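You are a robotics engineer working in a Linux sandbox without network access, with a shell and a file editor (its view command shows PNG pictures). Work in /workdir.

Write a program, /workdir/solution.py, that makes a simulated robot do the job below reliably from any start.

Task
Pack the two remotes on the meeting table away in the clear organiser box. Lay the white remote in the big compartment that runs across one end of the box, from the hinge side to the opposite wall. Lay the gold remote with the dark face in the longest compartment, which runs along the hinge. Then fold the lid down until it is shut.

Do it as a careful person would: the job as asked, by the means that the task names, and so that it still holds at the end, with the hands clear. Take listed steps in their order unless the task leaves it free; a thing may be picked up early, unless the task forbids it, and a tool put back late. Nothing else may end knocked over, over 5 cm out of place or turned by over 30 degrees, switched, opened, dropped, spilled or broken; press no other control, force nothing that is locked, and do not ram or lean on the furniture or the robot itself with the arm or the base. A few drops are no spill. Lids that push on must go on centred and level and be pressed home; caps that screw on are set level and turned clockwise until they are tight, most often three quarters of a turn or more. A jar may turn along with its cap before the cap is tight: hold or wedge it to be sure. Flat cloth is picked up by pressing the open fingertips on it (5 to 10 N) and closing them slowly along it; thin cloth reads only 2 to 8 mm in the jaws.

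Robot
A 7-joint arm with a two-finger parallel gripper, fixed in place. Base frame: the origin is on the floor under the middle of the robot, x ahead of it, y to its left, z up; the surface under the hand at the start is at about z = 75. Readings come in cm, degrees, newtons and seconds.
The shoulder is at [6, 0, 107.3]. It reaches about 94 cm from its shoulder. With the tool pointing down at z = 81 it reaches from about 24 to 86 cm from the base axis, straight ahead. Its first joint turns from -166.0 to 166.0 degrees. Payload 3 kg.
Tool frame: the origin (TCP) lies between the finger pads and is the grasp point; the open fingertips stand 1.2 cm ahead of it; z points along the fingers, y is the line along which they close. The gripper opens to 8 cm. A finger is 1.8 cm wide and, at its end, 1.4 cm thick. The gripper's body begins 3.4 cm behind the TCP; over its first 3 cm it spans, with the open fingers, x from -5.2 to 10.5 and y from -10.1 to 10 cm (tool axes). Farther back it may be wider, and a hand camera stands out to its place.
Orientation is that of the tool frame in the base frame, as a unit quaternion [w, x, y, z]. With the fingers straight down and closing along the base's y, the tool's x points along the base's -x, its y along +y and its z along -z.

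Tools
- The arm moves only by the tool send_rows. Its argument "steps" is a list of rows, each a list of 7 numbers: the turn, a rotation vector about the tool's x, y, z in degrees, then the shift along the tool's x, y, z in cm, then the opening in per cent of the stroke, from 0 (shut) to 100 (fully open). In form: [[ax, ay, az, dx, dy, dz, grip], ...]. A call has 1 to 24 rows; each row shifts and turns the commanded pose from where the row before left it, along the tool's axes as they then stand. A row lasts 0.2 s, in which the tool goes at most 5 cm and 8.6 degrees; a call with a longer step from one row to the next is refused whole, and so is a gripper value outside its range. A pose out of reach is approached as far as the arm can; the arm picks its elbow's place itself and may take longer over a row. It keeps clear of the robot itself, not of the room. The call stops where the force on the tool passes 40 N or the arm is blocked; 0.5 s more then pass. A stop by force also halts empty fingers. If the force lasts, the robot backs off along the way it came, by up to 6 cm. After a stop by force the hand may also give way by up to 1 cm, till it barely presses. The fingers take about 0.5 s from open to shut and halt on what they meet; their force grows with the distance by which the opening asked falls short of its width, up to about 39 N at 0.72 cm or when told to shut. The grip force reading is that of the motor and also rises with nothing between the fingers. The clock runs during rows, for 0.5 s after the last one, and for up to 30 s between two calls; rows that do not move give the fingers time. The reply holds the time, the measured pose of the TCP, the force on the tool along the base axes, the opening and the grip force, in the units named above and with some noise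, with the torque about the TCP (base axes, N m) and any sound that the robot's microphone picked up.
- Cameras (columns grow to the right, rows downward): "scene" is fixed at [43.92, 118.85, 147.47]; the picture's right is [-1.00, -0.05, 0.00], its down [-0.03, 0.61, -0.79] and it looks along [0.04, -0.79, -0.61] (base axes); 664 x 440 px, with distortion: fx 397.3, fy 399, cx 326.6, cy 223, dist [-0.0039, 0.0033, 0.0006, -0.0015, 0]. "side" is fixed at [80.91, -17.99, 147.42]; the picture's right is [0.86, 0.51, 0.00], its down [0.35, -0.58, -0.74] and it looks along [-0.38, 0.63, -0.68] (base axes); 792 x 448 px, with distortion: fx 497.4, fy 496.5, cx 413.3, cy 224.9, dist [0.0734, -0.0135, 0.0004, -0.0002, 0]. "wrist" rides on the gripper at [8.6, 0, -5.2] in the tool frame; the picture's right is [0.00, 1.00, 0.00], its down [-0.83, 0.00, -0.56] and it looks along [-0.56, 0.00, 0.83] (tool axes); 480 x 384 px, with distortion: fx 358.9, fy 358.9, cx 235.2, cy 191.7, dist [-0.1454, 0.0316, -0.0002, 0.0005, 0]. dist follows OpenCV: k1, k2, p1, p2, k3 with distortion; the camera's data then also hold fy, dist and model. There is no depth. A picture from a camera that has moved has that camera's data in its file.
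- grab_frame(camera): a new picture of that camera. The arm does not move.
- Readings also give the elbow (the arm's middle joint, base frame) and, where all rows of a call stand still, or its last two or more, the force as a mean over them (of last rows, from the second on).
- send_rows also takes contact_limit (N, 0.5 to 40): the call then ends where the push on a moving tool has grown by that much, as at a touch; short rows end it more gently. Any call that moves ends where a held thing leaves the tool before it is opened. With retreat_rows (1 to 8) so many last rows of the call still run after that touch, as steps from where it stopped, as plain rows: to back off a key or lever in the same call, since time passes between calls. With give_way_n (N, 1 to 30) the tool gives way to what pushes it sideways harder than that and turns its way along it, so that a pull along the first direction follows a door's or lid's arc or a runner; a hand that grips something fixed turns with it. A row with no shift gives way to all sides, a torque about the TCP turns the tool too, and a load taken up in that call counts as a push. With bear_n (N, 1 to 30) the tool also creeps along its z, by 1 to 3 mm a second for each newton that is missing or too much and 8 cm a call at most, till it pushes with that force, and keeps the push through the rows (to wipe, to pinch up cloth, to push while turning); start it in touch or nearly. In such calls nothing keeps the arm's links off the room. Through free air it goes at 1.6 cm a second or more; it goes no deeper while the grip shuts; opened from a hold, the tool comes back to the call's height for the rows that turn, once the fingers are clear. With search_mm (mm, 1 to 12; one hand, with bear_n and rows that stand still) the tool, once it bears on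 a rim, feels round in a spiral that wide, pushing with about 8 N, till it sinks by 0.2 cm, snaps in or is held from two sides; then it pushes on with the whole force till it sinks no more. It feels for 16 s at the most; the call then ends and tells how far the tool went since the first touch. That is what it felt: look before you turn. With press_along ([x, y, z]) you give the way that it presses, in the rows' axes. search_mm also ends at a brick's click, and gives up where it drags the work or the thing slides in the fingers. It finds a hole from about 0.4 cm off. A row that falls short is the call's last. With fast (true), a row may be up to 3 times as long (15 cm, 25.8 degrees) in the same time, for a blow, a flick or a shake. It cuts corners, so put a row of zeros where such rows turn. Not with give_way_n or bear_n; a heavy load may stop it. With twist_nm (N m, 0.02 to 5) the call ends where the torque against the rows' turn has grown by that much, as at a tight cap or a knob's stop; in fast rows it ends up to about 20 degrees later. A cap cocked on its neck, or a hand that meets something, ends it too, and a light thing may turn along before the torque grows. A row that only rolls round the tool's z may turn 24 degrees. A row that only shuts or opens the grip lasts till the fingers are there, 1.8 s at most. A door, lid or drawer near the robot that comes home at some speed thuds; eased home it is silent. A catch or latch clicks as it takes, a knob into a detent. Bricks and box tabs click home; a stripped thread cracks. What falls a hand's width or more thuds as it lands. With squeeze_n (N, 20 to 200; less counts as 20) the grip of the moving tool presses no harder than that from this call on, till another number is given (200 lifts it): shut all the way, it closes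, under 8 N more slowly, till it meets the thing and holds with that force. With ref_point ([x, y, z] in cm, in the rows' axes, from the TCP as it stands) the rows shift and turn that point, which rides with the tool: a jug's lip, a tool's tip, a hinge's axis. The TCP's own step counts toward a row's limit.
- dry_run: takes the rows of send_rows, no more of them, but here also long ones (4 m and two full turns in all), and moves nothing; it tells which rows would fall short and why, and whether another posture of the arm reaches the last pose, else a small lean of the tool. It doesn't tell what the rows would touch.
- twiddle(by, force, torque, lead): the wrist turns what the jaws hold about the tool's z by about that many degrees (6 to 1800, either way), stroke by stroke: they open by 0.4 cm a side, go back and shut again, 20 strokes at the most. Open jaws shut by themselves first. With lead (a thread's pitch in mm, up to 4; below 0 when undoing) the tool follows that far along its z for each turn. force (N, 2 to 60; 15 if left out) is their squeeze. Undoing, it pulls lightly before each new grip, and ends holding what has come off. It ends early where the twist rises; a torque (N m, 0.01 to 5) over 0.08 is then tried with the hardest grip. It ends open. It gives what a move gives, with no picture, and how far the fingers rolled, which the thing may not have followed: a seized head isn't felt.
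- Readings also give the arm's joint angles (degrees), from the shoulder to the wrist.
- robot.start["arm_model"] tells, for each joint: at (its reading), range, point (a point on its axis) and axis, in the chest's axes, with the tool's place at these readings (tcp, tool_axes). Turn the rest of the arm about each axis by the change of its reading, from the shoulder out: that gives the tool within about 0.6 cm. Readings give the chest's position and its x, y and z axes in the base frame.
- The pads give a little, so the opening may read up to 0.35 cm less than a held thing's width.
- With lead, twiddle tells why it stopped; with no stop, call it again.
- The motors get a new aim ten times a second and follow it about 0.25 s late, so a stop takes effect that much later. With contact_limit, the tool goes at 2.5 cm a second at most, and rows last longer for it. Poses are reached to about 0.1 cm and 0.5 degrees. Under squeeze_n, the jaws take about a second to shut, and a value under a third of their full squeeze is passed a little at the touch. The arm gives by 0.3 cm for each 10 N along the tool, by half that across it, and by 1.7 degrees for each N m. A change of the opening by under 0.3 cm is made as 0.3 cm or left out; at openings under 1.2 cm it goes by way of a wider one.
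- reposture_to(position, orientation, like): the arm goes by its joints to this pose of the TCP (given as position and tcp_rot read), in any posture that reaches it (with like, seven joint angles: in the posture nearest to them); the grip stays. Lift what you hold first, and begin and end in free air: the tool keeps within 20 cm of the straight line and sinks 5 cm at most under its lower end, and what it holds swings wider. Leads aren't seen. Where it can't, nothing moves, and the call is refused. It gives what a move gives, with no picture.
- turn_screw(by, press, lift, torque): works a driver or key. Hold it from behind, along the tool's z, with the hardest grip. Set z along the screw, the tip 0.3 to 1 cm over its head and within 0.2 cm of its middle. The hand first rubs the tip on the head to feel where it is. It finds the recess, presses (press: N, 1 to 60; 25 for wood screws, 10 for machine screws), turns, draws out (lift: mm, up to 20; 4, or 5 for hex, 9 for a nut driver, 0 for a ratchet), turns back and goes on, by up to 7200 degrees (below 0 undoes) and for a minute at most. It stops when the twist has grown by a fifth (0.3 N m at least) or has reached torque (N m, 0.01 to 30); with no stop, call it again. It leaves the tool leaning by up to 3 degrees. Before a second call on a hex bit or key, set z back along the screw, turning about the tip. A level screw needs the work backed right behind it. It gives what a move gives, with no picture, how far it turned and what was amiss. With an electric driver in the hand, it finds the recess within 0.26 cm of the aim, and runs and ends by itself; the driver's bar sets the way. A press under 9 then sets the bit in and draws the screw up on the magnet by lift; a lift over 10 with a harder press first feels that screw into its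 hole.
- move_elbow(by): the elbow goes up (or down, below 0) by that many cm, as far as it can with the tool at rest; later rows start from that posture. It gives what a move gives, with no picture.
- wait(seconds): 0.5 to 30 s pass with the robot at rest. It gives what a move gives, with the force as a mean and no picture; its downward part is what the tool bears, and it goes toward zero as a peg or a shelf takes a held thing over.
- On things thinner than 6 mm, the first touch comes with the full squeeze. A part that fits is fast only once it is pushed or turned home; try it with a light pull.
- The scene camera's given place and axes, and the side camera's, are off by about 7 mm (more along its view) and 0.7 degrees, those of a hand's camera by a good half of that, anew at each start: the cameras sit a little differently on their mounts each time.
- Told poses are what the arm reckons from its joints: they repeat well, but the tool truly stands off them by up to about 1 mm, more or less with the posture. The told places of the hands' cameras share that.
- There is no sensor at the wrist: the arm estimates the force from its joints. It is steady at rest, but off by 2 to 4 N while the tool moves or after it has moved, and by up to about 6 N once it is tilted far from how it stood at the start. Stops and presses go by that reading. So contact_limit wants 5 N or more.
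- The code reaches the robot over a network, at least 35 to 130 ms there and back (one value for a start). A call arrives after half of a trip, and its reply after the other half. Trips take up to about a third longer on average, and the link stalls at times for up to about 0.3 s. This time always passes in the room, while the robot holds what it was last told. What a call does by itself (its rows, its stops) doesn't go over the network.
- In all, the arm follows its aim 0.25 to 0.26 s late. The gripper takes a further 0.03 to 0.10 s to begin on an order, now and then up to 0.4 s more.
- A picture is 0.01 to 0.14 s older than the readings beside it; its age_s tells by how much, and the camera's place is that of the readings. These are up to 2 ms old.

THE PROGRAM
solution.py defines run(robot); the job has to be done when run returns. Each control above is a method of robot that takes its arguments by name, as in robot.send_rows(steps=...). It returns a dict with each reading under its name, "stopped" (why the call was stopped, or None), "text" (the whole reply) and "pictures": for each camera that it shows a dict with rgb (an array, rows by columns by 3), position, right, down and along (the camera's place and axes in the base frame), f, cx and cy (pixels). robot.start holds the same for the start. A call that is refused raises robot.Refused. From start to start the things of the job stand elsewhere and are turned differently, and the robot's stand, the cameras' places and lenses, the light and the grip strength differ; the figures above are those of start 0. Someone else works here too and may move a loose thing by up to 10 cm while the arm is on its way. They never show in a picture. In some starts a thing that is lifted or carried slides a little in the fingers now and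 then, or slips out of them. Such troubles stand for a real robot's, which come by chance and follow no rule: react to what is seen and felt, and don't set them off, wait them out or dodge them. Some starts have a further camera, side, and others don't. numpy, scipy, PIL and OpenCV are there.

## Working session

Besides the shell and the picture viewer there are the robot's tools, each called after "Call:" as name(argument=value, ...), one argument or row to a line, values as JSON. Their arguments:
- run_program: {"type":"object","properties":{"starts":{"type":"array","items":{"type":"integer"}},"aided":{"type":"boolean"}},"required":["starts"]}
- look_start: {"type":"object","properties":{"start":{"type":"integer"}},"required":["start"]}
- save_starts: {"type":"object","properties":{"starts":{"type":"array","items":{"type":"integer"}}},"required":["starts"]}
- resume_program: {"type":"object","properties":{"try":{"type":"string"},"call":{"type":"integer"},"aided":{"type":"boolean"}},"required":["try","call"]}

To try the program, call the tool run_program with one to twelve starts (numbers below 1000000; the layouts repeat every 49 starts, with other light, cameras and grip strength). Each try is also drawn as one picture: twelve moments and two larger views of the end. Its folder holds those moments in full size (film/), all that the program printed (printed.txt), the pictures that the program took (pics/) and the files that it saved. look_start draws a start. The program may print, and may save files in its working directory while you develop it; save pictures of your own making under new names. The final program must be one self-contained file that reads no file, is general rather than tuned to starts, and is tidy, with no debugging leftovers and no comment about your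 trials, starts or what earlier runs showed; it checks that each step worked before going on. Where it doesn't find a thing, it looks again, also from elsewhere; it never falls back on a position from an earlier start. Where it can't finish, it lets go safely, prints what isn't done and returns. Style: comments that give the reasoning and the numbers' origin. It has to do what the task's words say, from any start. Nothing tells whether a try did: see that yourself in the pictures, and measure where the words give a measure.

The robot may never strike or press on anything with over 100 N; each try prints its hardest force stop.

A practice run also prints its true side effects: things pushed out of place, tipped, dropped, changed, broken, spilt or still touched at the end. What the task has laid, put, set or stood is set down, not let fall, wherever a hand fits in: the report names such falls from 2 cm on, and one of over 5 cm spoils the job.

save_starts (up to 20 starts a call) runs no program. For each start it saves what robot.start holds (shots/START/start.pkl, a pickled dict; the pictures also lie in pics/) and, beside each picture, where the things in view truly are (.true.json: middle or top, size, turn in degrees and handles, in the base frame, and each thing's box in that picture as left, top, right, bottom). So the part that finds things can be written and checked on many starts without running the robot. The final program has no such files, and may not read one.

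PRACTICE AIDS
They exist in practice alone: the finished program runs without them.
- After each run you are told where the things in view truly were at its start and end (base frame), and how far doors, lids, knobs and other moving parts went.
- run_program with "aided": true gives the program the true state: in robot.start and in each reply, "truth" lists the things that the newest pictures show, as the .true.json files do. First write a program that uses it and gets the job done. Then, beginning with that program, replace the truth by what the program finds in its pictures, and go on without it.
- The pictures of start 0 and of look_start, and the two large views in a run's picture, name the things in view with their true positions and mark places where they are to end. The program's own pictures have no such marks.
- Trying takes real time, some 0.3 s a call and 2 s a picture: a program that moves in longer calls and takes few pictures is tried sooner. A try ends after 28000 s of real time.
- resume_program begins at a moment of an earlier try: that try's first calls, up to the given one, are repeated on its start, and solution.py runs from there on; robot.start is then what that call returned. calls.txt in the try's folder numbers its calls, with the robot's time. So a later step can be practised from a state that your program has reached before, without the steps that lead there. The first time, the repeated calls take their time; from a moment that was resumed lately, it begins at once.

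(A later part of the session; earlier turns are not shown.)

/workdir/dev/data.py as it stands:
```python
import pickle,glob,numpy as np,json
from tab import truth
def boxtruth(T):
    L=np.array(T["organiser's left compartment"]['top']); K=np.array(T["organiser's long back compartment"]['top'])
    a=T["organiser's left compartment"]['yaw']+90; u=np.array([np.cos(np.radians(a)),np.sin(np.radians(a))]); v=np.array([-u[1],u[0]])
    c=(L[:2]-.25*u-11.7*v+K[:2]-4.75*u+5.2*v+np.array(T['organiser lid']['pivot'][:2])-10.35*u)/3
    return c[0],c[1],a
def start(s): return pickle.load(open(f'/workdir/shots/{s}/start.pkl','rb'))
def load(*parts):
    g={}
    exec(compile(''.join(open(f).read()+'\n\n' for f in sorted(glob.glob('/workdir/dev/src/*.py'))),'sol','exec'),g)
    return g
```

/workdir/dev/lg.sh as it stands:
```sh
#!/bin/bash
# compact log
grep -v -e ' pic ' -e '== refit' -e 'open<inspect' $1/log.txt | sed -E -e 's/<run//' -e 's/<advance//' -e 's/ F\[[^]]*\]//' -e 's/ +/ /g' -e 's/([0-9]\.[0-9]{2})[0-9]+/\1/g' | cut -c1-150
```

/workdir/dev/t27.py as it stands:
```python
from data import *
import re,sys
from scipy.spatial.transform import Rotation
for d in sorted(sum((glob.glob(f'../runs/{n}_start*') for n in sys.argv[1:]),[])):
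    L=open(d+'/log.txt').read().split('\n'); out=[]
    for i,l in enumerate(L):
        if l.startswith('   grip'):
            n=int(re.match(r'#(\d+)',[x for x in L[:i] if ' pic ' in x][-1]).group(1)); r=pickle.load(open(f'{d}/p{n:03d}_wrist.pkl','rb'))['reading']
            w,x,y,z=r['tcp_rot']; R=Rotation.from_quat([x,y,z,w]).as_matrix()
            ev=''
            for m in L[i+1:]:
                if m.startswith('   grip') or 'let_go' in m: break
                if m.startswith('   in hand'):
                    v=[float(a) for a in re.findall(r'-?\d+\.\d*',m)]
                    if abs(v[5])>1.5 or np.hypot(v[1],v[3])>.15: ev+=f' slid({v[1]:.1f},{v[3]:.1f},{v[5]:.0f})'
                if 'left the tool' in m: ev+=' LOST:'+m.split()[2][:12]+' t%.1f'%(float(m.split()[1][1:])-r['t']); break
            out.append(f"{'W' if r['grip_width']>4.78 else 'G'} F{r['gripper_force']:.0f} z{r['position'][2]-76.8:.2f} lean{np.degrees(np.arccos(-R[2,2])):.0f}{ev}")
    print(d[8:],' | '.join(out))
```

Call:
run_program(
  starts=[27,31,32,33,37,38,39,40,42,43,44,48],
  aided=true,
)

```text
start 27: the program ran to its end; ended at 259 s after 134 calls; force stops 0; side effects: gold remote was let fall 4 cm into its place; picture: runs/035_start27/film.png
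truly, at the start (base frame, cm): white office remote middle [93.8, 15.7, 75.9], turned 102.0 degrees; organiser's left compartment top [75.3, -14.9, 75.2], turned -135.0 degrees; gold remote middle [49.2, -14.0, 75.9], turned -53.0 degrees; organiser's long back compartment top [66.5, -29.9, 75.2], turned -135.0 degrees; organiser lid middle [74.3, -30.5, 90.4], turned to 86.0 degrees (shut 0.0, open 191.0)
truly, at the end (base frame, cm): white office remote middle [75.4, -15.3, 76.1], turned 44.0 degrees; organiser's left compartment top [75.0, -14.6, 75.2], turned -134.0 degrees; gold remote middle [66.0, -30.3, 76.1], turned -40.0 degrees; organiser's long back compartment top [66.3, -29.8, 75.2], turned -134.0 degrees; organiser lid middle [66.7, -23.0, 81.3], turned to -0.0 degrees (shut 0.0, open 191.0); organiser latch middle [59.1, -15.5, 80.0], turned to 26.0 degrees (shut 0.0, open 80.0); organiser box middle [66.6, -22.8, 77.7], turned -134.0 degrees; mode key middle [65.6, -28.9, 77.1], slid to -0.0 (shut 0.0, open 0.1); timer key middle [63.7, -31.3, 77.1], slid to -0.0 (shut 0.0, open 0.1); fan key middle [66.5, -29.7, 77.1], slid to -0.0 (shut 0.0, open 0.1); minus key middle [63.2, -32.3, 77.1], slid to -0.0 (shut 0.0, open 0.1); sleep key middle [65.8, -30.6, 77.1], slid to -0.0 (shut 0.0, open 0.1); clean key middle [64.6, -32.0, 77.1], slid to -0.0 (shut 0.0, open 0.1); power key middle [67.4, -30.4, 77.1], slid to -0.0 (shut 0.0, open 0.1); turbo key middle [66.7, -31.3, 77.1], slid to -0.0 (shut 0.0, open 0.1); plus key middle [64.6, -33.4, 77.1], slid to -0.0 (shut 0.0, open 0.1)
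truly, parts that move: organiser lid turns from 0 (shut) to 191 (open) degrees: 86 at the start, -0 to 86 on the way, -0 at the end; organiser latch turns from 0 (shut) to 80 (open) degrees: 26 at the start, 26 to 26 on the way, 26 at the end; plus key slides from 0 (shut) to 1 (open) mm: -0 at the start, -0 to -0 on the way, -0 at the end; minus key slides from 0 (shut) to 1 (open) mm: -0 at the start, -0 to -0 on the way, -0 at the end; power key slides from 0 (shut) to 1 (open) mm: -0 at the start, -0 to -0 on the way, -0 at the end; turbo key slides from 0 (shut) to 1 (open) mm: -0 at the start, -0 to -0 on the way, -0 at the end; light key slides from 0 (shut) to 1 (open) mm: -0 at the start, -0 to -0 on the way, -0 at the end; fan key slides from 0 (shut) to 1 (open) mm: -0 at the start, -0 to -0 on the way, -0 at the end
Mishap: stopped in row 5: the held thing left the tool; the commanded pose is now the measured one
Mishap: stopped in row 8: the held thing left the tool; the commanded pose is now the measured one

start 31: the program ran to its end; ended at 282 s after 163 calls; force stops 0; side effects: none; picture: runs/035_start31/film.png
truly, at the start (base frame, cm): white office remote middle [62.0, -46.5, 75.9], turned 179.0 degrees; organiser's left compartment top [37.7, -58.7, 75.2], turned 180.0 degrees; gold remote middle [5.8, -34.8, 75.9], turned 88.0 degrees; organiser's long back compartment top [20.8, -63.2, 75.2], turned 180.0 degrees; organiser lid middle [26.0, -69.1, 90.4], turned to 86.0 degrees (shut 0.0, open 191.0)
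truly, at the end (base frame, cm): white office remote middle [37.5, -58.5, 76.1], turned 179.0 degrees; organiser's left compartment top [37.7, -58.8, 75.2], turned 180.0 degrees; gold remote middle [17.0, -62.5, 76.1], turned 98.0 degrees; organiser's long back compartment top [20.8, -63.2, 75.2], turned 180.0 degrees; organiser lid middle [26.0, -58.7, 81.3], turned to -0.0 degrees (shut 0.0, open 191.0); organiser latch middle [26.0, -48.1, 80.0], turned to 26.0 degrees (shut 0.0, open 80.0); organiser box middle [26.0, -58.5, 77.7], turned 180.0 degrees; plus key middle [20.2, -61.1, 77.1], slid to -0.0 (shut 0.0, open 0.1); lock key middle [19.0, -61.0, 77.1], slid to -0.0 (shut 0.0, open 0.1); turbo key middle [17.2, -61.3, 77.1], slid to -0.0 (shut 0.0, open 0.1); clean key middle [19.2, -62.2, 77.1], slid to -0.0 (shut 0.0, open 0.1); power key middle [16.0, -61.5, 77.1], slid to -0.0 (shut 0.0, open 0.1); lock key middle [36.3, -54.5, 77.1], slid to -0.0 (shut 0.0, open 0.1); minus key middle [20.4, -62.9, 77.1], slid to -0.0 (shut 0.0, open 0.1); sleep key middle [17.3, -62.4, 77.1], slid to -0.0 (shut 0.0, open 0.1); light key middle [36.3, -55.6, 77.1], slid to -0.0 (shut 0.0, open 0.1)
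truly, parts that move: organiser lid turns from 0 (shut) to 191 (open) degrees: 86 at the start, -0 to 86 on the way, -0 at the end; organiser latch turns from 0 (shut) to 80 (open) degrees: 26 at the start, 26 to 26 on the way, 26 at the end; minus key slides from 0 (shut) to 1 (open) mm: -0 at the start, -0 to -0 on the way, -0 at the end; plus key slides from 0 (shut) to 1 (open) mm: -0 at the start, -0 to -0 on the way, -0 at the end; mode key slides from 0 (shut) to 1 (open) mm: -0 at the start, -0 to -0 on the way, -0 at the end; fan key slides from 0 (shut) to 1 (open) mm: -0 at the start, -0 to -0 on the way, -0 at the end; power key slides from 0 (shut) to 1 (open) mm: -0 at the start, -0 to -0 on the way, -0 at the end; timer key slides from 0 (shut) to 1 (open) mm: -0 at the start, -0 to -0 on the way, -0 at the end
Mishap: stopped in row 9: the held thing left the tool; the commanded pose is now the measured one
Mishap: stopped in row 5: the held thing left the tool; the commanded pose is now the measured one
Mishap: stopped in row 3: the held thing left the tool; the commanded pose is now the measured one

start 32: the program ran to its end; ended at 155 s after 86 calls; force stops 0; side effects: none; picture: runs/035_start32/film.png
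truly, at the start (base frame, cm): white office remote middle [41.0, 62.6, 75.9], turned -53.0 degrees; organiser's left compartment top [58.7, 37.7, 75.2], turned -90.0 degrees; gold remote middle [40.6, 24.4, 75.9], turned -153.0 degrees; organiser's long back compartment top [63.2, 20.8, 75.2], turned -90.0 degrees; organiser lid middle [69.1, 26.0, 90.4], turned to 86.0 degrees (shut 0.0, open 191.0); organiser latch middle [67.0, 26.0, 101.0], turned to 26.0 degrees (shut 0.0, open 80.0); swing key middle [41.5, 25.2, 76.9], slid to -0.0 (shut 0.0, open 0.1); sleep key middle [40.4, 24.7, 76.9], slid to -0.0 (shut 0.0, open 0.1); eco key middle [41.0, 26.1, 76.9], slid to -0.0 (shut 0.0, open 0.1); quiet key middle [40.0, 25.6, 76.9], slid to -0.0 (shut 0.0, open 0.1); mode key middle [42.0, 24.2, 76.9], slid to -0.0 (shut 0.0, open 0.1); fan key middle [41.0, 23.7, 76.9], slid to -0.0 (shut 0.0, open 0.1); timer key middle [40.6, 26.9, 76.9], slid to -0.0 (shut 0.0, open 0.1); clean key middle [39.6, 26.4, 76.9], slid to -0.0 (shut 0.0, open 0.1); turbo key middle [39.4, 24.2, 76.9], slid to -0.0 (shut 0.0, open 0.1); light key middle [39.0, 25.0, 76.9], slid to -0.0 (shut 0.0, open 0.1)
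truly, at the end (base frame, cm): white office remote middle [58.8, 37.6, 76.1], turned -90.0 degrees; organiser's left compartment top [58.8, 37.7, 75.2], turned -90.0 degrees; gold remote middle [62.6, 22.4, 76.1], turned 176.0 degrees; organiser's long back compartment top [63.2, 20.8, 75.2], turned -90.0 degrees; organiser lid middle [58.7, 26.0, 81.3], turned to -0.0 degrees (shut 0.0, open 191.0); organiser latch middle [48.0, 26.0, 80.0], turned to 26.0 degrees (shut 0.0, open 80.0); organiser box middle [58.5, 26.0, 77.7], turned -90.0 degrees; power key middle [61.4, 21.6, 77.1], slid to -0.0 (shut 0.0, open 0.1); fan key middle [62.5, 21.5, 77.1], slid to -0.0 (shut 0.0, open 0.1); plus key middle [61.9, 25.8, 77.1], slid to -0.0 (shut 0.0, open 0.1); mode key middle [63.6, 21.5, 77.1], slid to -0.0 (shut 0.0, open 0.1); minus key middle [63.7, 25.6, 77.1], slid to -0.0 (shut 0.0, open 0.1); lock key middle [54.8, 36.3, 77.1], slid to -0.0 (shut 0.0, open 0.1); light key middle [55.9, 36.3, 77.1], slid to -0.0 (shut 0.0, open 0.1); turbo key middle [57.0, 36.3, 77.1], slid to -0.0 (shut 0.0, open 0.1); clean key middle [54.8, 37.6, 77.1], slid to -0.0 (shut 0.0, open 0.1)
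truly, parts that move: organiser lid turns from 0 (shut) to 191 (open) degrees: 86 at the start, -0 to 86 on the way, -0 at the end; organiser latch turns from 0 (shut) to 80 (open) degrees: 26 at the start, 26 to 26 on the way, 26 at the end; swing key slides from 0 (shut) to 1 (open) mm: -0 at the start, -0 to -0 on the way, -0 at the end; sleep key slides from 0 (shut) to 1 (open) mm: -0 at the start, -0 to -0 on the way, -0 at the end; eco key slides from 0 (shut) to 1 (open) mm: -0 at the start, -0 to -0 on the way, -0 at the end; quiet key slides from 0 (shut) to 1 (open) mm: -0 at the start, -0 to -0 on the way, -0 at the end; mode key slides from 0 (shut) to 1 (open) mm: -0 at the start, -0 to -0 on the way, -0 at the end; fan key slides from 0 (shut) to 1 (open) mm: -0 at the start, -0 to -0 on the way, -0 at the end

start 33: the program ran to its end; ended at 309 s after 171 calls; force stops 0; side effects: gold remote was let fall 4 cm into its place; picture: runs/035_start33/film.png
truly, at the start (base frame, cm): white office remote middle [21.0, 77.1, 75.9], turned -71.0 degrees; organiser's left compartment top [42.3, 53.7, 75.2], turned 0.0 degrees; gold remote middle [34.9, 32.2, 75.9], turned -150.0 degrees; organiser's long back compartment top [59.2, 58.2, 75.2], turned 0.0 degrees; organiser lid middle [54.0, 64.1, 90.4], turned to 86.0 degrees (shut 0.0, open 191.0)
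truly, at the end (base frame, cm): white office remote middle [42.6, 53.4, 76.1], turned -180.0 degrees; organiser's left compartment top [42.4, 53.8, 75.2], turned 0.0 degrees; gold remote middle [62.3, 57.4, 76.1], turned 96.0 degrees; organiser's long back compartment top [59.3, 58.2, 75.2], turned 0.0 degrees; organiser lid middle [54.1, 53.7, 81.3], turned to -0.0 degrees (shut 0.0, open 191.0); organiser latch middle [54.1, 43.0, 80.0], turned to 26.0 degrees (shut 0.0, open 80.0); minus key middle [44.1, 52.2, 77.1], slid to -0.0 (shut 0.0, open 0.1); power key middle [42.6, 52.2, 77.1], slid to -0.0 (shut 0.0, open 0.1); plus key middle [41.1, 52.2, 77.1], slid to -0.0 (shut 0.0, open 0.1); mode key middle [43.5, 53.9, 77.1], slid to -0.0 (shut 0.0, open 0.1); fan key middle [41.7, 53.9, 77.1], slid to -0.0 (shut 0.0, open 0.1); swing key middle [43.9, 55.2, 77.1], slid to -0.0 (shut 0.0, open 0.1); sleep key middle [42.6, 55.2, 77.1], slid to -0.0 (shut 0.0, open 0.1); turbo key middle [41.3, 55.2, 77.1], slid to -0.0 (shut 0.0, open 0.1); eco key middle [43.9, 56.3, 77.1], slid to -0.0 (shut 0.0, open 0.1); organiser box middle [54.1, 53.5, 77.7], turned 0.0 degrees
truly, parts that move: organiser lid turns from 0 (shut) to 191 (open) degrees: 86 at the start, -0 to 86 on the way, -0 at the end; organiser latch turns from 0 (shut) to 80 (open) degrees: 26 at the start, 26 to 26 on the way, 26 at the end; minus key slides from 0 (shut) to 1 (open) mm: -0 at the start, -0 to -0 on the way, -0 at the end; plus key slides from 0 (shut) to 1 (open) mm: -0 at the start, -0 to -0 on the way, -0 at the end; power key slides from 0 (shut) to 1 (open) mm: -0 at the start, -0 to -0 on the way, -0 at the end; eco key slides from 0 (shut) to 1 (open) mm: -0 at the start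, -0 to -0 on the way, -0 at the end; swing key slides from 0 (shut) to 1 (open) mm: -0 at the start, -0 to -0 on the way, -0 at the end; mode key slides from 0 (shut) to 1 (open) mm: -0 at the start, -0 to -0 on the way, -0 at the end
Mishap: stopped in row 4: the held thing left the tool; the commanded pose is now the measured one
Mishap: stopped in row 6: the held thing left the tool; the commanded pose is now the measured one
Mishap: stopped in row 5: the held thing left the tool; the commanded pose is now the measured one

start 37: the program ran to its end; ended at 583 s after 277 calls; force stops 0; side effects: none; picture: runs/035_start37/film.png
truly, at the start (base frame, cm): white office remote middle [39.1, 40.5, 75.9], turned 68.0 degrees; organiser's left compartment top [58.7, 37.7, 75.2], turned -90.0 degrees; gold remote middle [36.9, 20.5, 75.9], turned 162.0 degrees; organiser's long back compartment top [63.2, 20.8, 75.2], turned -90.0 degrees; organiser lid middle [69.1, 26.0, 90.4], turned to 86.0 degrees (shut 0.0, open 191.0)
truly, at the end (base frame, cm): white office remote middle [60.8, 37.3, 76.1], turned -93.0 degrees; organiser's left compartment top [61.1, 37.5, 75.2], turned -93.0 degrees; gold remote middle [64.3, 23.2, 76.1], turned 167.0 degrees; organiser's long back compartment top [64.6, 20.4, 75.2], turned -93.0 degrees; organiser lid middle [80.1, 24.7, 77.2], turned to 191.8 degrees (shut 0.0, open 191.0); organiser box middle [60.1, 25.8, 77.7], turned -93.0 degrees; power key middle [63.0, 22.6, 77.1], slid to -0.0 (shut 0.0, open 0.1); turbo key middle [63.2, 23.7, 77.1], slid to -0.0 (shut 0.0, open 0.1); fan key middle [64.1, 22.4, 77.1], slid to -0.0 (shut 0.0, open 0.1); lock key middle [63.7, 25.6, 77.1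], slid to -0.0 (shut 0.0, open 0.1); sleep key middle [64.4, 23.5, 77.1], slid to -0.0 (shut 0.0, open 0.1); plus key middle [64.1, 26.6, 77.1], slid to -0.0 (shut 0.0, open 0.1); mode key middle [65.2, 22.1, 77.1], slid to -0.0 (shut 0.0, open 0.1); swing key middle [65.5, 23.2, 77.1], slid to -0.0 (shut 0.0, open 0.1); eco key middle [65.7, 24.2, 77.1], slid to -0.0 (shut 0.0, open 0.1); lock key middle [56.7, 36.2, 77.1], slid to -0.0 (shut 0.0, open 0.1)
truly, parts that move: organiser lid turns from 0 (shut) to 191 (open) degrees: 86 at the start, 86 to 191.8 on the way, 191.8 at the end; organiser latch turns from 0 (shut) to 80 (open) degrees: 26 at the start, 26 to 26 on the way, 26 at the end; minus key slides from 0 (shut) to 1 (open) mm: -0 at the start, -0 to -0 on the way, -0 at the end; mode key slides from 0 (shut) to 1 (open) mm: -0 at the start, -0 to -0 on the way, -0 at the end; plus key slides from 0 (shut) to 1 (open) mm: -0 at the start, -0 to -0 on the way, -0 at the end; fan key slides from 0 (shut) to 1 (open) mm: -0 at the start, -0 to -0 on the way, -0 at the end; power key slides from 0 (shut) to 1 (open) mm: -0 at the start, -0 to -0 on the way, -0 at the end; timer key slides from 0 (shut) to 1 (open) mm: -0 at the start, -0 to -0 on the way, -0 at the end
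Mishap: stopped in row 19: the held thing left the tool; the commanded pose is now the measured one
Mishap: stopped in row 7: the held thing left the tool; the commanded pose is now the measured one
Mishap: stopped in row 6: the held thing left the tool; the commanded pose is now the measured one
Mishap: stopped in row 4: the held thing left the tool; the commanded pose is now the measured one
Giving up: the lid does not follow the hand
Not done: the lid is not shut

start 38: the program ran to its end; ended at 185 s after 92 calls; force stops 0; side effects: gold remote was let fall 4 cm into its place; picture: runs/035_start38/film.png
truly, at the start (base frame, cm): white office remote middle [46.6, 66.6, 75.9], turned -168.0 degrees; organiser's left compartment top [63.7, 47.7, 75.2], turned -90.0 degrees; gold remote middle [44.0, 21.2, 75.9], turned 149.0 degrees; organiser's long back compartment top [68.2, 30.8, 75.2], turned -90.0 degrees; organiser lid middle [74.1, 36.0, 90.4], turned to 86.0 degrees (shut 0.0, open 191.0)
truly, at the end (base frame, cm): white office remote middle [63.7, 47.6, 76.1], turned 91.0 degrees; organiser's left compartment top [63.8, 47.7, 75.2], turned -90.0 degrees; gold remote middle [67.6, 29.1, 76.1], turned 170.0 degrees; organiser's long back compartment top [68.2, 30.8, 75.2], turned -90.0 degrees; organiser lid middle [63.7, 36.0, 81.3], turned to -0.0 degrees (shut 0.0, open 191.0); organiser latch middle [53.0, 36.0, 80.0], turned to 26.0 degrees (shut 0.0, open 80.0); organiser box middle [63.5, 36.0, 77.7], turned -90.0 degrees; power key middle [66.4, 28.4, 77.1], slid to -0.0 (shut 0.0, open 0.1); turbo key middle [66.6, 29.6, 77.1], slid to -0.0 (shut 0.0, open 0.1); light key middle [66.7, 30.5, 77.1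], slid to -0.0 (shut 0.0, open 0.1); lock key middle [66.9, 31.4, 77.1], slid to -0.0 (shut 0.0, open 0.1); fan key middle [67.5, 28.2, 77.1], slid to -0.0 (shut 0.0, open 0.1); plus key middle [67.3, 32.5, 77.1], slid to -0.0 (shut 0.0, open 0.1); sleep key middle [67.7, 29.4, 77.1], slid to -0.0 (shut 0.0, open 0.1); quiet key middle [67.8, 30.3, 77.1], slid to -0.0 (shut 0.0, open 0.1); clean key middle [68.0, 31.2, 77.1], slid to -0.0 (shut 0.0, open 0.1)
truly, parts that move: organiser lid turns from 0 (shut) to 191 (open) degrees: 86 at the start, -0 to 86.4 on the way, -0 at the end; organiser latch turns from 0 (shut) to 80 (open) degrees: 26 at the start, 26 to 26 on the way, 26 at the end; minus key slides from 0 (shut) to 1 (open) mm: -0 at the start, -0 to -0 on the way, -0 at the end; plus key slides from 0 (shut) to 1 (open) mm: -0 at the start, -0 to -0 on the way, -0 at the end; mode key slides from 0 (shut) to 1 (open) mm: -0 at the start, -0 to -0 on the way, -0 at the end; fan key slides from 0 (shut) to 1 (open) mm: -0 at the start, -0 to -0 on the way, -0 at the end; power key slides from 0 (shut) to 1 (open) mm: -0 at the start, -0 to -0 on the way, -0 at the end; lock key slides from 0 (shut) to 1 (open) mm: -0 at the start, -0 to -0 on the way, -0 at the end

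start 39: the program ran to its end; ended at 355 s after 187 calls; force stops 0; side effects: gold remote was let fall 3 cm into its place; picture: runs/035_start39/film.png
truly, at the start (base frame, cm): white office remote middle [40.4, 73.3, 75.9], turned 180.0 degrees; organiser's left compartment top [58.7, 42.7, 75.2], turned -90.0 degrees; gold remote middle [38.6, 12.1, 75.9], turned 177.0 degrees; organiser's long back compartment top [63.2, 25.8, 75.2], turned -90.0 degrees; organiser lid middle [69.1, 31.0, 90.4], turned to 86.0 degrees (shut 0.0, open 191.0); organiser latch middle [67.0, 31.0, 101.0], turned to 26.0 degrees (shut 0.0, open 80.0)
truly, at the end (base frame, cm): white office remote middle [59.4, 42.5, 76.1], turned 89.0 degrees; organiser's left compartment top [58.7, 42.7, 75.2], turned -90.0 degrees; gold remote middle [62.8, 25.2, 76.1], turned -9.0 degrees; organiser's long back compartment top [63.2, 25.8, 75.2], turned -90.0 degrees; organiser lid middle [58.7, 31.0, 81.3], turned to -0.0 degrees (shut 0.0, open 191.0); organiser latch middle [48.0, 30.9, 80.0], turned to 26.0 degrees (shut 0.0, open 80.0); organiser box middle [58.4, 31.0, 77.7], turned -90.0 degrees; timer key middle [61.3, 23.2, 77.1], slid to -0.0 (shut 0.0, open 0.1); eco key middle [61.4, 24.1, 77.1], slid to -0.0 (shut 0.0, open 0.1); swing key middle [61.6, 25.1, 77.1], slid to -0.0 (shut 0.0, open 0.1); minus key middle [61.3, 22.1, 77.1], slid to -0.0 (shut 0.0, open 0.1); mode key middle [61.8, 26.2, 77.1], slid to -0.0 (shut 0.0, open 0.1); clean key middle [62.4, 23.0, 77.1], slid to -0.0 (shut 0.0, open 0.1); quiet key middle [62.6, 23.9, 77.1], slid to -0.0 (shut 0.0, open 0.1); sleep key middle [62.7, 24.9, 77.1], slid to -0.0 (shut 0.0,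 open 0.1); fan key middle [62.9, 26.0, 77.1], slid to -0.0 (shut 0.0, open 0.1)
truly, parts that move: organiser lid turns from 0 (shut) to 191 (open) degrees: 86 at the start, -0 to 86 on the way, -0 at the end; organiser latch turns from 0 (shut) to 80 (open) degrees: 26 at the start, 26 to 26 on the way, 26 at the end; minus key slides from 0 (shut) to 1 (open) mm: -0 at the start, -0 to -0 on the way, -0 at the end; timer key slides from 0 (shut) to 1 (open) mm: -0 at the start, -0 to -0 on the way, -0 at the end; plus key slides from 0 (shut) to 1 (open) mm: -0 at the start, -0 to -0 on the way, -0 at the end; clean key slides from 0 (shut) to 1 (open) mm: -0 at the start, -0 to -0 on the way, -0 at the end; lock key slides from 0 (shut) to 1 (open) mm: -0 at the start, -0 to -0 on the way, -0 at the end; quiet key slides from 0 (shut) to 1 (open) mm: -0 at the start, -0 to -0 on the way, -0 at the end
Mishap: the white remote has slid out of sight
Mishap: the white remote has slid out of sight
Mishap: the white remote has slid out of sight

start 40: the program ran to its end; ended at 152 s after 85 calls; force stops 0; side effects: gold remote was let fall 4 cm into its place; picture: runs/035_start40/film.png
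truly, at the start (base frame, cm): white office remote middle [37.7, 50.8, 75.9], turned -113.0 degrees; organiser's left compartment top [58.7, 42.7, 75.2], turned -90.0 degrees; gold remote middle [34.2, 36.8, 75.9], turned -4.0 degrees; organiser's long back compartment top [63.2, 25.8, 75.2], turned -90.0 degrees; organiser lid middle [69.1, 31.0, 90.4], turned to 86.0 degrees (shut 0.0, open 191.0); organiser latch middle [67.0, 31.0, 101.0], turned to 26.0 degrees (shut 0.0, open 80.0); plus key middle [34.9, 33.5, 76.9], slid to -0.0 (shut 0.0, open 0.1); lock key middle [35.2, 34.6, 76.9], slid to -0.0 (shut 0.0, open 0.1)
truly, at the end (base frame, cm): white office remote middle [58.7, 42.6, 76.1], turned -89.0 degrees; organiser's left compartment top [58.8, 42.7, 75.2], turned -90.0 degrees; gold remote middle [62.5, 26.7, 76.1], turned -7.0 degrees; organiser's long back compartment top [63.2, 25.8, 75.2], turned -90.0 degrees; organiser lid middle [58.7, 31.0, 81.3], turned to -0.0 degrees (shut 0.0, open 191.0); organiser latch middle [48.1, 31.0, 80.0], turned to 26.0 degrees (shut 0.0, open 80.0); organiser box middle [58.5, 31.0, 77.7], turned -90.0 degrees; minus key middle [61.2, 23.6, 77.1], slid to -0.0 (shut 0.0, open 0.1); mode key middle [61.5, 27.7, 77.1], slid to -0.0 (shut 0.0, open 0.1); clean key middle [62.3, 24.5, 77.1], slid to -0.0 (shut 0.0, open 0.1); sleep key middle [62.5, 26.4, 77.1], slid to -0.0 (shut 0.0, open 0.1); fan key middle [62.6, 27.6, 77.1], slid to -0.0 (shut 0.0, open 0.1); plus key middle [63.0, 23.3, 77.1], slid to -0.0 (shut 0.0, open 0.1); lock key middle [63.4, 24.4, 77.1], slid to -0.0 (shut 0.0, open 0.1); power key middle [63.8, 27.4, 77.1], slid to -0.0 (shut 0.0, open 0.1); lock key middle [54.8, 41.3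, 77.1], slid to -0.0 (shut 0.0, open 0.1)
truly, parts that move: organiser lid turns from 0 (shut) to 191 (open) degrees: 86 at the start, -0 to 86 on the way, -0 at the end; organiser latch turns from 0 (shut) to 80 (open) degrees: 26 at the start, 26 to 26 on the way, 26 at the end; plus key slides from 0 (shut) to 1 (open) mm: -0 at the start, -0 to -0 on the way, -0 at the end; lock key slides from 0 (shut) to 1 (open) mm: -0 at the start, -0 to -0 on the way, -0 at the end; light key slides from 0 (shut) to 1 (open) mm: -0 at the start, -0 to -0 on the way, -0 at the end; clean key slides from 0 (shut) to 1 (open) mm: -0 at the start, -0 to -0 on the way, -0 at the end; turbo key slides from 0 (shut) to 1 (open) mm: -0 at the start, -0 to -0 on the way, -0 at the end; quiet key slides from 0 (shut) to 1 (open) mm: -0 at the start, -0 to -0 on the way, -0 at the end

start 42: the program ran to its end; ended at 180 s after 89 calls; force stops 0; side effects: none; picture: runs/035_start42/film.png
truly, at the start (base frame, cm): white office remote middle [8.7, 71.4, 75.9], turned 68.0 degrees; organiser's left compartment top [32.3, 53.7, 75.2], turned 0.0 degrees; gold remote middle [57.2, 36.0, 75.9], turned -89.0 degrees; organiser's long back compartment top [49.2, 58.2, 75.2], turned 0.0 degrees; organiser lid middle [44.0, 64.1, 90.4], turned to 86.0 degrees (shut 0.0, open 191.0)
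truly, at the end (base frame, cm): white office remote middle [32.5, 53.5, 76.1], turned 1.0 degrees; organiser's left compartment top [32.3, 53.7, 75.2], turned 0.0 degrees; gold remote middle [46.6, 59.8, 76.3], turned 95.0 degrees; organiser's long back compartment top [49.2, 58.2, 75.2], turned 0.0 degrees; organiser lid middle [44.0, 53.7, 81.3], turned to -0.0 degrees (shut 0.0, open 191.0); organiser latch middle [44.0, 43.0, 80.0], turned to 26.0 degrees (shut 0.0, open 80.0); lock key middle [33.8, 49.5, 77.1], slid to -0.0 (shut 0.0, open 0.1); clean key middle [32.5, 49.5, 77.1], slid to -0.0 (shut 0.0, open 0.1); light key middle [33.8, 50.6, 77.1], slid to -0.0 (shut 0.0, open 0.1); timer key middle [31.3, 49.5, 77.1], slid to -0.0 (shut 0.0, open 0.1); quiet key middle [32.5, 50.6, 77.1], slid to -0.0 (shut 0.0, open 0.1); turbo key middle [33.8, 51.7, 77.1], slid to -0.0 (shut 0.0, open 0.1); eco key middle [31.2, 50.6, 77.1], slid to -0.0 (shut 0.0, open 0.1); sleep key middle [32.5, 51.7, 77.1], slid to -0.0 (shut 0.0, open 0.1); swing key middle [31.2, 51.7, 77.1], slid to -0.0 (shut 0.0, open 0.1); fan key middle [33.4, 53.0, 77.1], slid to -0.0 (shut 0.0, open 0.1)
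truly, parts that move: organiser lid turns from 0 (shut) to 191 (open) degrees: 86 at the start, -0 to 86 on the way, -0 at the end; organiser latch turns from 0 (shut) to 80 (open) degrees: 26 at the start, 26 to 26 on the way, 26 at the end; minus key slides from 0 (shut) to 1 (open) mm: -0 at the start, -0 to -0 on the way, -0 at the end; plus key slides from 0 (shut) to 1 (open) mm: -0 at the start, -0 to -0 on the way, -0 at the end; mode key slides from 0 (shut) to 1 (open) mm: -0 at the start, -0 to -0 on the way, -0 at the end; fan key slides from 0 (shut) to 1 (open) mm: -0 at the start, -0 to -0 on the way, -0 at the end; power key slides from 0 (shut) to 1 (open) mm: -0 at the start, -0 to -0 on the way, -0 at the end; timer key slides from 0 (shut) to 1 (open) mm: -0 at the start, -0 to -0 on the way, -0 at the end
Mishap: stopped in row 9: the held thing left the tool; the commanded pose is now the measured one

start 43: the program ran to its end; ended at 185 s after 105 calls; force stops 0; side effects: none; picture: runs/035_start43/film.png
truly, at the start (base frame, cm): white office remote middle [36.2, 51.9, 75.9], turned -61.0 degrees; organiser's left compartment top [58.7, 42.7, 75.2], turned -90.0 degrees; gold remote middle [39.7, 36.5, 75.9], turned 31.0 degrees; organiser's long back compartment top [63.2, 25.8, 75.2], turned -90.0 degrees; organiser lid middle [69.1, 31.0, 90.4], turned to 86.0 degrees (shut 0.0, open 191.0); timer key middle [32.1, 51.0, 76.9], slid to -0.0 (shut 0.0, open 0.1); clean key middle [32.7, 49.9, 76.9], slid to -0.0 (shut 0.0, open 0.1); eco key middle [33.0, 51.6, 76.9], slid to -0.0 (shut 0.0, open 0.1); lock key middle [33.3, 48.8, 76.9], slid to -0.0 (shut 0.0, open 0.1); quiet key middle [33.7, 50.5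, 76.9], slid to -0.0 (shut 0.0, open 0.1); swing key middle [34.0, 52.1, 76.9], slid to -0.0 (shut 0.0, open 0.1); light key middle [34.3, 49.3, 76.9], slid to -0.0 (shut 0.0, open 0.1); sleep key middle [34.6, 51.0, 76.9], slid to -0.0 (shut 0.0, open 0.1); mode key middle [35.3, 52.4, 76.9], slid to -0.0 (shut 0.0, open 0.1); turbo key middle [35.2, 49.9, 76.9], slid to -0.0 (shut 0.0, open 0.1); fan key middle [36.2, 50.9, 76.9], slid to -0.0 (shut 0.0, open 0.1)
truly, at the end (base frame, cm): white office remote middle [58.6, 42.6, 76.1], turned -90.0 degrees; organiser's left compartment top [58.8, 42.7, 75.2], turned -90.0 degrees; gold remote middle [62.5, 27.6, 76.1], turned -5.0 degrees; organiser's long back compartment top [63.2, 25.8, 75.2], turned -90.0 degrees; organiser lid middle [58.7, 31.0, 81.3], turned to -0.0 degrees (shut 0.0, open 191.0); organiser latch middle [48.1, 31.0, 80.0], turned to 26.0 degrees (shut 0.0, open 80.0); organiser box middle [58.5, 31.0, 77.7], turned -90.0 degrees; timer key middle [61.1, 25.5, 77.1], slid to -0.0 (shut 0.0, open 0.1); minus key middle [61.3, 24.3, 77.1], slid to -0.0 (shut 0.0, open 0.1); swing key middle [61.3, 27.3, 77.1], slid to -0.0 (shut 0.0, open 0.1); mode key middle [61.4, 28.5, 77.1], slid to -0.0 (shut 0.0, open 0.1); fan key middle [62.5, 28.4, 77.1], slid to -0.0 (shut 0.0, open 0.1); plus key middle [63.1, 24.2, 77.1], slid to -0.0 (shut 0.0, open 0.1); lock key middle [63.4, 25.3, 77.1], slid to -0.0 (shut 0.0, open 0.1); light key middle [63.5, 26.2, 77.1], slid to -0.0 (shut 0.0, open 0.1); power key middle [63.7, 28.3, 77.1], slid to -0.0 (shut 0.0, open 0.1)
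truly, parts that move: organiser lid turns from 0 (shut) to 191 (open) degrees: 86 at the start, -0 to 86 on the way, -0 at the end; timer key slides from 0 (shut) to 1 (open) mm: -0 at the start, -0 to -0 on the way, -0 at the end; clean key slides from 0 (shut) to 1 (open) mm: -0 at the start, -0 to -0 on the way, -0 at the end; eco key slides from 0 (shut) to 1 (open) mm: -0 at the start, -0 to -0 on the way, -0 at the end; lock key slides from 0 (shut) to 1 (open) mm: -0 at the start, -0 to -0 on the way, -0 at the end; quiet key slides from 0 (shut) to 1 (open) mm: -0 at the start, -0 to -0 on the way, -0 at the end; swing key slides from 0 (shut) to 1 (open) mm: -0 at the start, -0 to -0 on the way, -0 at the end; light key slides from 0 (shut) to 1 (open) mm: -0 at the start, -0 to -0 on the way, -0 at the end
Mishap: stopped in row 5: the held thing left the tool; the commanded pose is now the measured one

start 44: the program ran to its end; ended at 168 s after 86 calls; force stops 0; side effects: gold remote was let fall 4 cm into its place; picture: runs/035_start44/film.png
truly, at the start (base frame, cm): white office remote middle [47.4, 69.0, 75.9], turned -12.0 degrees; organiser's left compartment top [58.7, 42.7, 75.2], turned -90.0 degrees; gold remote middle [39.3, 51.3, 75.9], turned -167.0 degrees; organiser's long back compartment top [63.2, 25.8, 75.2], turned -90.0 degrees; organiser lid middle [69.1, 31.0, 90.4], turned to 86.0 degrees (shut 0.0, open 191.0); organiser latch middle [67.0, 31.0, 101.0], turned to 26.0 degrees (shut 0.0, open 80.0)
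truly, at the end (base frame, cm): white office remote middle [59.2, 42.7, 76.1], turned 89.0 degrees; organiser's left compartment top [58.8, 42.7, 75.2], turned -90.0 degrees; gold remote middle [62.7, 27.4, 76.1], turned 174.0 degrees; organiser's long back compartment top [63.2, 25.9, 75.2], turned -90.0 degrees; organiser lid middle [58.7, 31.0, 81.3], turned to -0.0 degrees (shut 0.0, open 191.0); organiser latch middle [48.0, 31.0, 80.0], turned to 26.0 degrees (shut 0.0, open 80.0); organiser box middle [58.5, 31.0, 77.7], turned -90.0 degrees; power key middle [61.4, 26.6, 77.1], slid to -0.0 (shut 0.0, open 0.1); turbo key middle [61.5, 27.8, 77.1], slid to -0.0 (shut 0.0, open 0.1); light key middle [61.6, 28.7, 77.1], slid to -0.0 (shut 0.0, open 0.1); lock key middle [61.7, 29.7, 77.1], slid to -0.0 (shut 0.0, open 0.1); fan key middle [62.6, 26.5, 77.1], slid to -0.0 (shut 0.0, open 0.1); plus key middle [62.1, 30.7, 77.1], slid to -0.0 (shut 0.0, open 0.1); mode key middle [63.7, 26.4, 77.1], slid to -0.0 (shut 0.0, open 0.1); swing key middle [63.8, 27.5, 77.1], slid to -0.0 (shut 0.0, open 0.1); minus key middle [63.9, 30.5, 77.1], slid to -0.0 (shut 0.0, open 0.1)
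truly, parts that move: organiser lid turns from 0 (shut) to 191 (open) degrees: 86 at the start, -0 to 86 on the way, -0 at the end; organiser latch turns from 0 (shut) to 80 (open) degrees: 26 at the start, 26 to 26 on the way, 26 at the end; mode key slides from 0 (shut) to 1 (open) mm: -0 at the start, -0 to -0 on the way, -0 at the end; fan key slides from 0 (shut) to 1 (open) mm: -0 at the start, -0 to -0 on the way, -0 at the end; power key slides from 0 (shut) to 1 (open) mm: -0 at the start, -0 to -0 on the way, -0 at the end; swing key slides from 0 (shut) to 1 (open) mm: -0 at the start, -0 to -0 on the way, -0 at the end; turbo key slides from 0 (shut) to 1 (open) mm: -0 at the start, -0 to -0 on the way, -0 at the end; sleep key slides from 0 (shut) to 1 (open) mm: -0 at the start, -0 to -0 on the way, -0 at the end

start 48: the program ran to its end; ended at 149 s after 84 calls; force stops 0; side effects: gold remote was let fall 3 cm into its place; picture: runs/035_start48/film.png
truly, at the start (base frame, cm): white office remote middle [40.3, 62.0, 75.9], turned 55.0 degrees; organiser's left compartment top [58.7, 47.7, 75.2], turned -90.0 degrees; gold remote middle [33.1, 35.0, 75.9], turned -162.0 degrees; organiser's long back compartment top [63.2, 30.8, 75.2], turned -90.0 degrees; organiser lid middle [69.1, 36.0, 90.4], turned to 86.0 degrees (shut 0.0, open 191.0); pen barrel middle [58.8, 7.1, 75.6], turned 146.0 degrees; pen barrel middle [56.2, 10.9, 75.6], turned 176.0 degrees; pen cap middle [61.1, 11.5, 75.8], turned 81.0 degrees
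truly, at the end (base frame, cm): white office remote middle [58.8, 47.5, 76.1], turned -91.0 degrees; organiser's left compartment top [58.8, 47.7, 75.2], turned -90.0 degrees; gold remote middle [62.6, 32.1, 76.1], turned 174.0 degrees; organiser's long back compartment top [63.2, 30.8, 75.2], turned -90.0 degrees; organiser lid middle [58.7, 36.0, 81.3], turned to -0.0 degrees (shut 0.0, open 191.0); organiser latch middle [48.0, 36.0, 80.0], turned to 26.0 degrees (shut 0.0, open 80.0); organiser box middle [58.5, 36.0, 77.7], turned -90.0 degrees; power key middle [61.3, 31.4, 77.1], slid to -0.0 (shut 0.0, open 0.1); turbo key middle [61.5, 32.5, 77.1], slid to -0.0 (shut 0.0, open 0.1); fan key middle [62.5, 31.2, 77.1], slid to -0.0 (shut 0.0, open 0.1); sleep key middle [62.6, 32.4, 77.1], slid to -0.0 (shut 0.0, open 0.1); plus key middle [62.0, 35.5, 77.1], slid to -0.0 (shut 0.0, open 0.1); clean key middle [62.8, 34.3, 77.1], slid to -0.0 (shut 0.0, open 0.1); mode key middle [63.6, 31.1, 77.1], slid to -0.0 (shut 0.0, open 0.1); minus key middle [63.8, 35.3, 77.1], slid to -0.0 (shut 0.0, open 0.1); lock key middle [54.8, 46.3, 77.1], slid to -0.0 (shut 0.0, open 0.1)
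truly, parts that move: organiser lid turns from 0 (shut) to 191 (open) degrees: 86 at the start, -0 to 86 on the way, -0 at the end; organiser latch turns from 0 (shut) to 80 (open) degrees: 26 at the start, 26 to 26 on the way, 26 at the end; mode key slides from 0 (shut) to 1 (open) mm: -0 at the start, -0 to -0 on the way, -0 at the end; swing key slides from 0 (shut) to 1 (open) mm: -0 at the start, -0 to -0 on the way, -0 at the end; eco key slides from 0 (shut) to 1 (open) mm: -0 at the start, -0 to -0 on the way, -0 at the end; timer key slides from 0 (shut) to 1 (open) mm: -0 at the start, -0 to -0 on the way, -0 at the end; minus key slides from 0 (shut) to 1 (open) mm: -0 at the start, -0 to -0 on the way, -0 at the end; clean key slides from 0 (shut) to 1 (open) mm: -0 at the start, -0 to -0 on the way, -0 at the end
```

```bash
cd /workdir/dev; python3 sm.py 035 | grep -v '^    ' | sed -e 's/Mishap: stopped in row [0-9]*: the held thing left the tool; the commanded p[a-z ]*/LOST/g' | cut -c1-330; python3 t27.py 035 2>/dev/null | cut -c1-260; ./lg.sh ../runs/035_start37 | grep -n -m2 -E 'lid (8[7-9]|9|1)'
```

```text
035_start27 h1.4 grip [31:LOST] untw h1.4 grip [58:LOST] h2.0 grip h3.8 grip hold54,3.6,-1 m35 untw
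035_start31 untw h1.6 grip h1.2 untw h4.0 grip [68:LOST] h4.0 grip [89:LOST] h4.0 grip [113:LOST] h4.0 grip untw hold54,3.6,-1 m25 thud@156:swing_lid untw
035_start32 h1.6 grip h4.0 grip hold54,3.6,-1 m31 untw
035_start33 h1.6 grip [30:LOST] h1.6 grip [55:LOST] h1.6 grip [77:LOST] untw h1.6 grip h1.6 h4.0 grip h3.9 h3.9 h3.8 hold54,3.6,1 m45 untw
035_start37 h1.6 grip [33:LOST] free h1.6 grip [60:LOST] free h1.4 grip h4.0 grip [116:LOST] free h3.9 touch@137:take<pack grip [143:LOST] h3.9 grip h3.7 untw hold54,3.6,-1 m34 untw hold54,3.6,-1 m34 untw hold54,3.6,-1 m34 untw hold54,3.6,-1 m34 untw hold54,3.6,-1 m34 untw hold54,3.6,-1 m34 untw [276:Giving up: the lid does not 
035_start38 h1.8 grip h3.9 touch@54:take<pack grip free hold54,3.6,-1 m40 untw
035_start39 h3.9 grip [34:Mishap: the white remote has slid out of sight] h3.9 grip [65:Mishap: the white remote has slid out of sight] h3.8 grip [96:Mishap: the white remote has slid out of sight] h2.0 grip h3.8 grip free hold54,3.6,-1 m37 thud@180:swing_lid untw
035_start40 h1.6 grip h4.0 grip hold54,3.6,-1 m37 untw
035_start42 h1.6 grip h3.8 grip [60:LOST] free hold54,-3.6,1 m47 untw
035_start43 h1.6 grip [30:LOST] h1.6 grip h4.0 grip hold54,3.6,-1 m37 untw
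035_start44 h1.6 grip h4.0 grip hold54,3.6,-1 m37 untw
035_start48 h1.6 grip h4.0 grip hold54,3.6,-1 m43 untw
035_start27 W F39 z-0.24 lean20 LOST:back_off<tak t1.7 | W F39 z-0.10 lean20 LOST:go<pack<adva t4.4 | W F40 z-0.22 lean20 | G F39 z-0.06 lean28
035_start31 W F39 z-0.36 lean0 slid(0.1,-1.0,22) slid(-0.0,2.0,-21) slid(0.1,-0.9,5) | G F39 z-0.45 lean0 LOST:go<pack<adva t5.2 | G F39 z-0.37 lean0 LOST:back_off<tak t1.8 | G F39 z-0.42 lean0 LOST:go<pack<adva t3.8 | G F39 z-0.38 lean0
035_start32 W F29 z-0.44 lean0 | G F30 z-0.41 lean0
035_start33 W F27 z-0.42 lean0 LOST:back_off<tak t1.4 | W F27 z-0.43 lean0 LOST:go<pack<adva t4.0 | W F28 z-0.40 lean0 LOST:back_off<tak t1.9 | W F27 z-0.44 lean0 slid(0.1,-0.2,2) | G F27 z-0.36 lean0 slid(-0.2,0.3,-9) slid(1.1,2.5,-30) slid(0.2,-0.8,8) slid(-
035_start37 W F30 z-0.38 lean0 LOST:go<pack<adva t6.7 | W F29 z0.45 lean22 LOST:go<pack<adva t4.3 | W F30 z5.40 lean13 | G F30 z-0.36 lean0 LOST:go<pack<adva t4.2 | G F31 z-0.06 lean6 LOST:go<pack<adva t3.8 | G F30 z-0.08 lean6 slid(0.1,-0.4,2)
035_start38 W F43 z-0.15 lean20 | G F43 z-0.01 lean6
035_start39 W F27 z0.02 lean20 slid(0.9,0.2,-2) slid(0.4,0.6,-9) slid(0.3,-0.5,11) slid(-0.2,1.1,-22) slid(0.3,-0.5,19) | W F27 z0.04 lean20 slid(0.8,0.2,-2) slid(0.3,0.5,-9) slid(0.6,-0.4,10) slid(-0.2,1.1,-22) slid(0.2,-0.6,19) | W F27 z0.12 lean20 slid(0.9,
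035_start40 W F44 z-0.41 lean0 | G F44 z-0.40 lean0
035_start42 W F38 z-0.40 lean0 | G F38 z-0.21 lean10 LOST:go<pack<adva t4.4
035_start43 W F21 z-0.48 lean0 LOST:back_off<tak t1.3 | W F21 z-0.35 lean0 | G F21 z-0.43 lean0
035_start44 W F37 z-0.34 lean10 | G F37 z-0.35 lean0
035_start48 W F30 z-0.42 lean0 | G F30 z-0.36 lean0
28: lid 191.7 box [60.1 25.9] -3 | [-14.1 9.2 79.2] 23 25 | [-22.9 -6.6 75.9] -105 0
31: lid 191.7 box [60.1 25.9] -3 | [-14.5 9.4 79.1] 23 25 | [-22.9 -6.6 75.9] -105 0
```

```bash
cd /workdir/dev; ./lg.sh ../runs/035_start37 | sed -n 15,75p | cut -c1-135
```

```text
 laying height 1.56
#22 t51.6 open<approach<take<pack n1 p[34.13, 33.99, 107.08] w6.9 q[54, -18, -4, 138, -2, 60, 2] 
#24 t56.0 go<approach<take<pack n18 p[36.85, 41.41, 85.58] w6.9 q[59, 16, -6, 134, 3, 30, -106] 
 close look 0.91 0.22 0.07
#26 t57.7 take<pack n4 p[33.3, 42.91, 79.45] w6.9 q[60, 24, -2, 135, 4, 21, -103] 
#27 t59.8 feel<take<pack n7 p[33.34, 42.87, 76.42] w6.9 q[62, 29, -4, 133, 5, 18, -104] 
#28 t61.3 open<take<pack n1 p[33.33, 42.87, 76.42] w4.9 q[62, 29, -4, 133, 5, 18, -104] 
 lid 86.0 box [58.4 26. ] 0 | [-19.2 14.5 75.9] 158 0 | [-21.5 -5.5 75.9] -108 0
 grip 1.0 1.6 6.9 [ 6.18 -0. -0.37] 
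#30 t63.1 back_off<take<pack n5 p[33.29, 42.92, 82.89] w4.9 q[62, 19, -4, 136, 3, 26, -102] 
 lid 86.0 box [58.4 26. ] 0 | [-19.3 14.5 82.4] 157 0 | [-21.5 -5.5 75.9] -108 0
 in hand 0.99 [ 0. -0. -0.] [ 0. -0.02 -0. ]
#33 t68.0 go<pack n22 p[55.12, 38.69, 85.25] w0.0 q[71, 33, -32, 115, 22, 31, -7] stopped in row 19: the held thing left the tool; the 
 lid 191.7 box [60.1 25.9] -3 | [-14.1 9.2 79.2] 23 25 | [-22.9 -6.6 75.9] -105 0
>> Mishap: stopped in row 19: the held thing left the tool; the commanded pose is now the measured one
#34 t68.8 open<recover n1 p[55.12, 38.68, 85.24] w0.0 q[71, 33, -32, 115, 22, 31, -7] 
 lid 191.7 box [60.1 25.9] -3 | [-14.5 9.4 79.1] 23 25 | [-22.9 -6.6 75.9] -105 0
#36 t72.3 go<inspect n8 p[46.82, 20.51, 107.0] w0.0 q[74, -22, -44, 135, -17, 62, 13] 
 lid 191.7 box [60.1 25.9] -3 | [-15.3 9.7 78.9] 24 23 | [-22.9 -6.6 75.9] -105 0
 lid 191.7 box [60.1 25.9] -3 | [-15.6 9.9 78.8] 24 23 | [-22.9 -6.6 75.9] -105 0
 met 0.89 [60.2 25.7 0. ] -3.27
 label 0.21 [ 1.22 -0. 0.43]
 in place white 0.52 [-13.65 12.73 77. ]
 in place gold 0.42 [ 2.83 -15.28 77. ]
#42 t92.1 looks_at<examine<find n3 p[43.66, 30.31, 107.07] w7.99 q[83, -15, -42, 131, -11, 61, 8] 
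 examine white 0.54 [-15.45 10.78 76.8 ]
#45 t97.4 looks_at<examine<find n14 p[53.17, 27.98, 106.89] w7.99 q[84, 1, -53, 118, 1, 61, -84] 
 examine free white 0.87 (array([-15.84, 9.85, 79.87]), array([ 0.34, -0.15, 0.93])) 
 laying height 1.56
#49 t128.0 open<approach<take<pack n1 p[53.16, 27.99, 106.89] w6.89 q[84, 1, -53, 118, 1, 61, -84] 
#51 t132.4 go<approach<take<pack n18 p[39.51, 35.46, 87.22] w6.89 q[96, 13, -49, 147, -34, 12, -122] 
 close look 0.87 0.29 0.33
#53 t134.2 take<pack n4 p[39.59, 34.28, 80.28] w6.89 q[89, 26, -42, 146, -31, -1, -120] 
#54 t136.3 feel<take<pack n7 p[39.51, 34.34, 77.28] w6.89 q[86, 32, -39, 145, -30, -4, -118] 
#55 t138.0 open<take<pack n1 p[39.51, 34.3, 77.25] w4.9 q[86, 32, -39, 145, -30, -4, -118] 
 lid 191.7 box [60.2 25.9] -3 | [-15.6 9.9 78.8] 23 23 | [-23. -6.6 75.9] -105 0
 grip -1.0 1.6 6.9 [ 6.27 0. -0.43] 
#57 t139.8 back_off<take<pack n5 p[39.61, 34.2, 83.74] w4.9 q[93, 19, -46, 148, -30, 5, -123] 
 lid 191.7 box [60.2 25.9] -3 | [-15.5 9.8 85.3] 23 22 | [-23. -6.6 75.9] -105 0
 in hand 0.99 [ 0. -0. 0.] [ 0. -0.05 -0. ]
#60 t142.3 go<pack n7 p[54.46, 37.67, 85.98] w0.0 q[46, 32, -11, 105, 16, 54, -151] stopped in row 7: the held thing left the tool; the
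 lid 191.7 box [60.2 25.9] -3 | [-3.2 10.9 79. ] 3 23 | [-23. -6.6 75.9] -105 0
>> Mishap: stopped in row 7: the held thing left the tool; the commanded pose is now the measured one
#61 t143.2 open<recover n1 p[54.45, 37.7, 85.96] w0.0 q[46, 32, -11, 105, 16, 53, -151] 
#63 t148.6 go<inspect n22 p[49.06, 22.64, 104.87] w0.0 q[55, -9, -27, 131, -4, 58, -14] 
#64 t149.8 go<inspect n3 p[48.43, 20.49, 106.92] w0.0 q[52, -14, -25, 133, -7, 60, 6] 
 met 0.83 [60.18 25.69 0. ] -3.26
 label 0.04 [ 0.38 -0. 3.26]
 in place white 0.43 [-6.23 1.08 77. ]
 in place gold 0.42 [ -1.52 -15.26 77. ]
#70 t169.3 looks_at<examine<find n4 p[54.21, 32.91, 106.96] w7.97 q[55, 7, -21, 111, 3, 63, -2] 
 examine white 0.42 [-6.55 7.65 76.8 ]
#73 t174.6 looks_at<examine<find n14 p[63.34, 29.77, 107.03] w7.97 q[44, 18, -19, 96, 6, 68, -86] 
 examine free white 0.92 (array([-2.69, 10.96, 80.02]), array([-0.39, 0.02, 0.92])) 
 laying height 1.37
#77 t201.3 open<approach<take<pack n1 p[63.32, 29.76, 107.02] w6.89 q[44, 18, -19, 96, 6, 68, -86] 
#79 t205.1 go<approach<take<pack n14 p[57.81, 36.62, 89.67] w6.89 q[37, 32, -4, 98, 12, 61, -155] 
 close look 0.84 0.11 0.32
#81 t206.8 take<pack n4 p[52.21, 36.75, 85.33] w6.89 q[39, 29, -3, 110, 12, 52, -153] 
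#82 t208.8 feel<take<pack n7 p[52.12, 36.79, 82.19] w6.89 q[40, 33, -3, 110, 14, 49, -154] 
#83 t210.3 open<take<pack n1 p[52.11, 36.79, 82.2] w4.9 q[40, 33, -3, 110, 14, 49, -154] 
```

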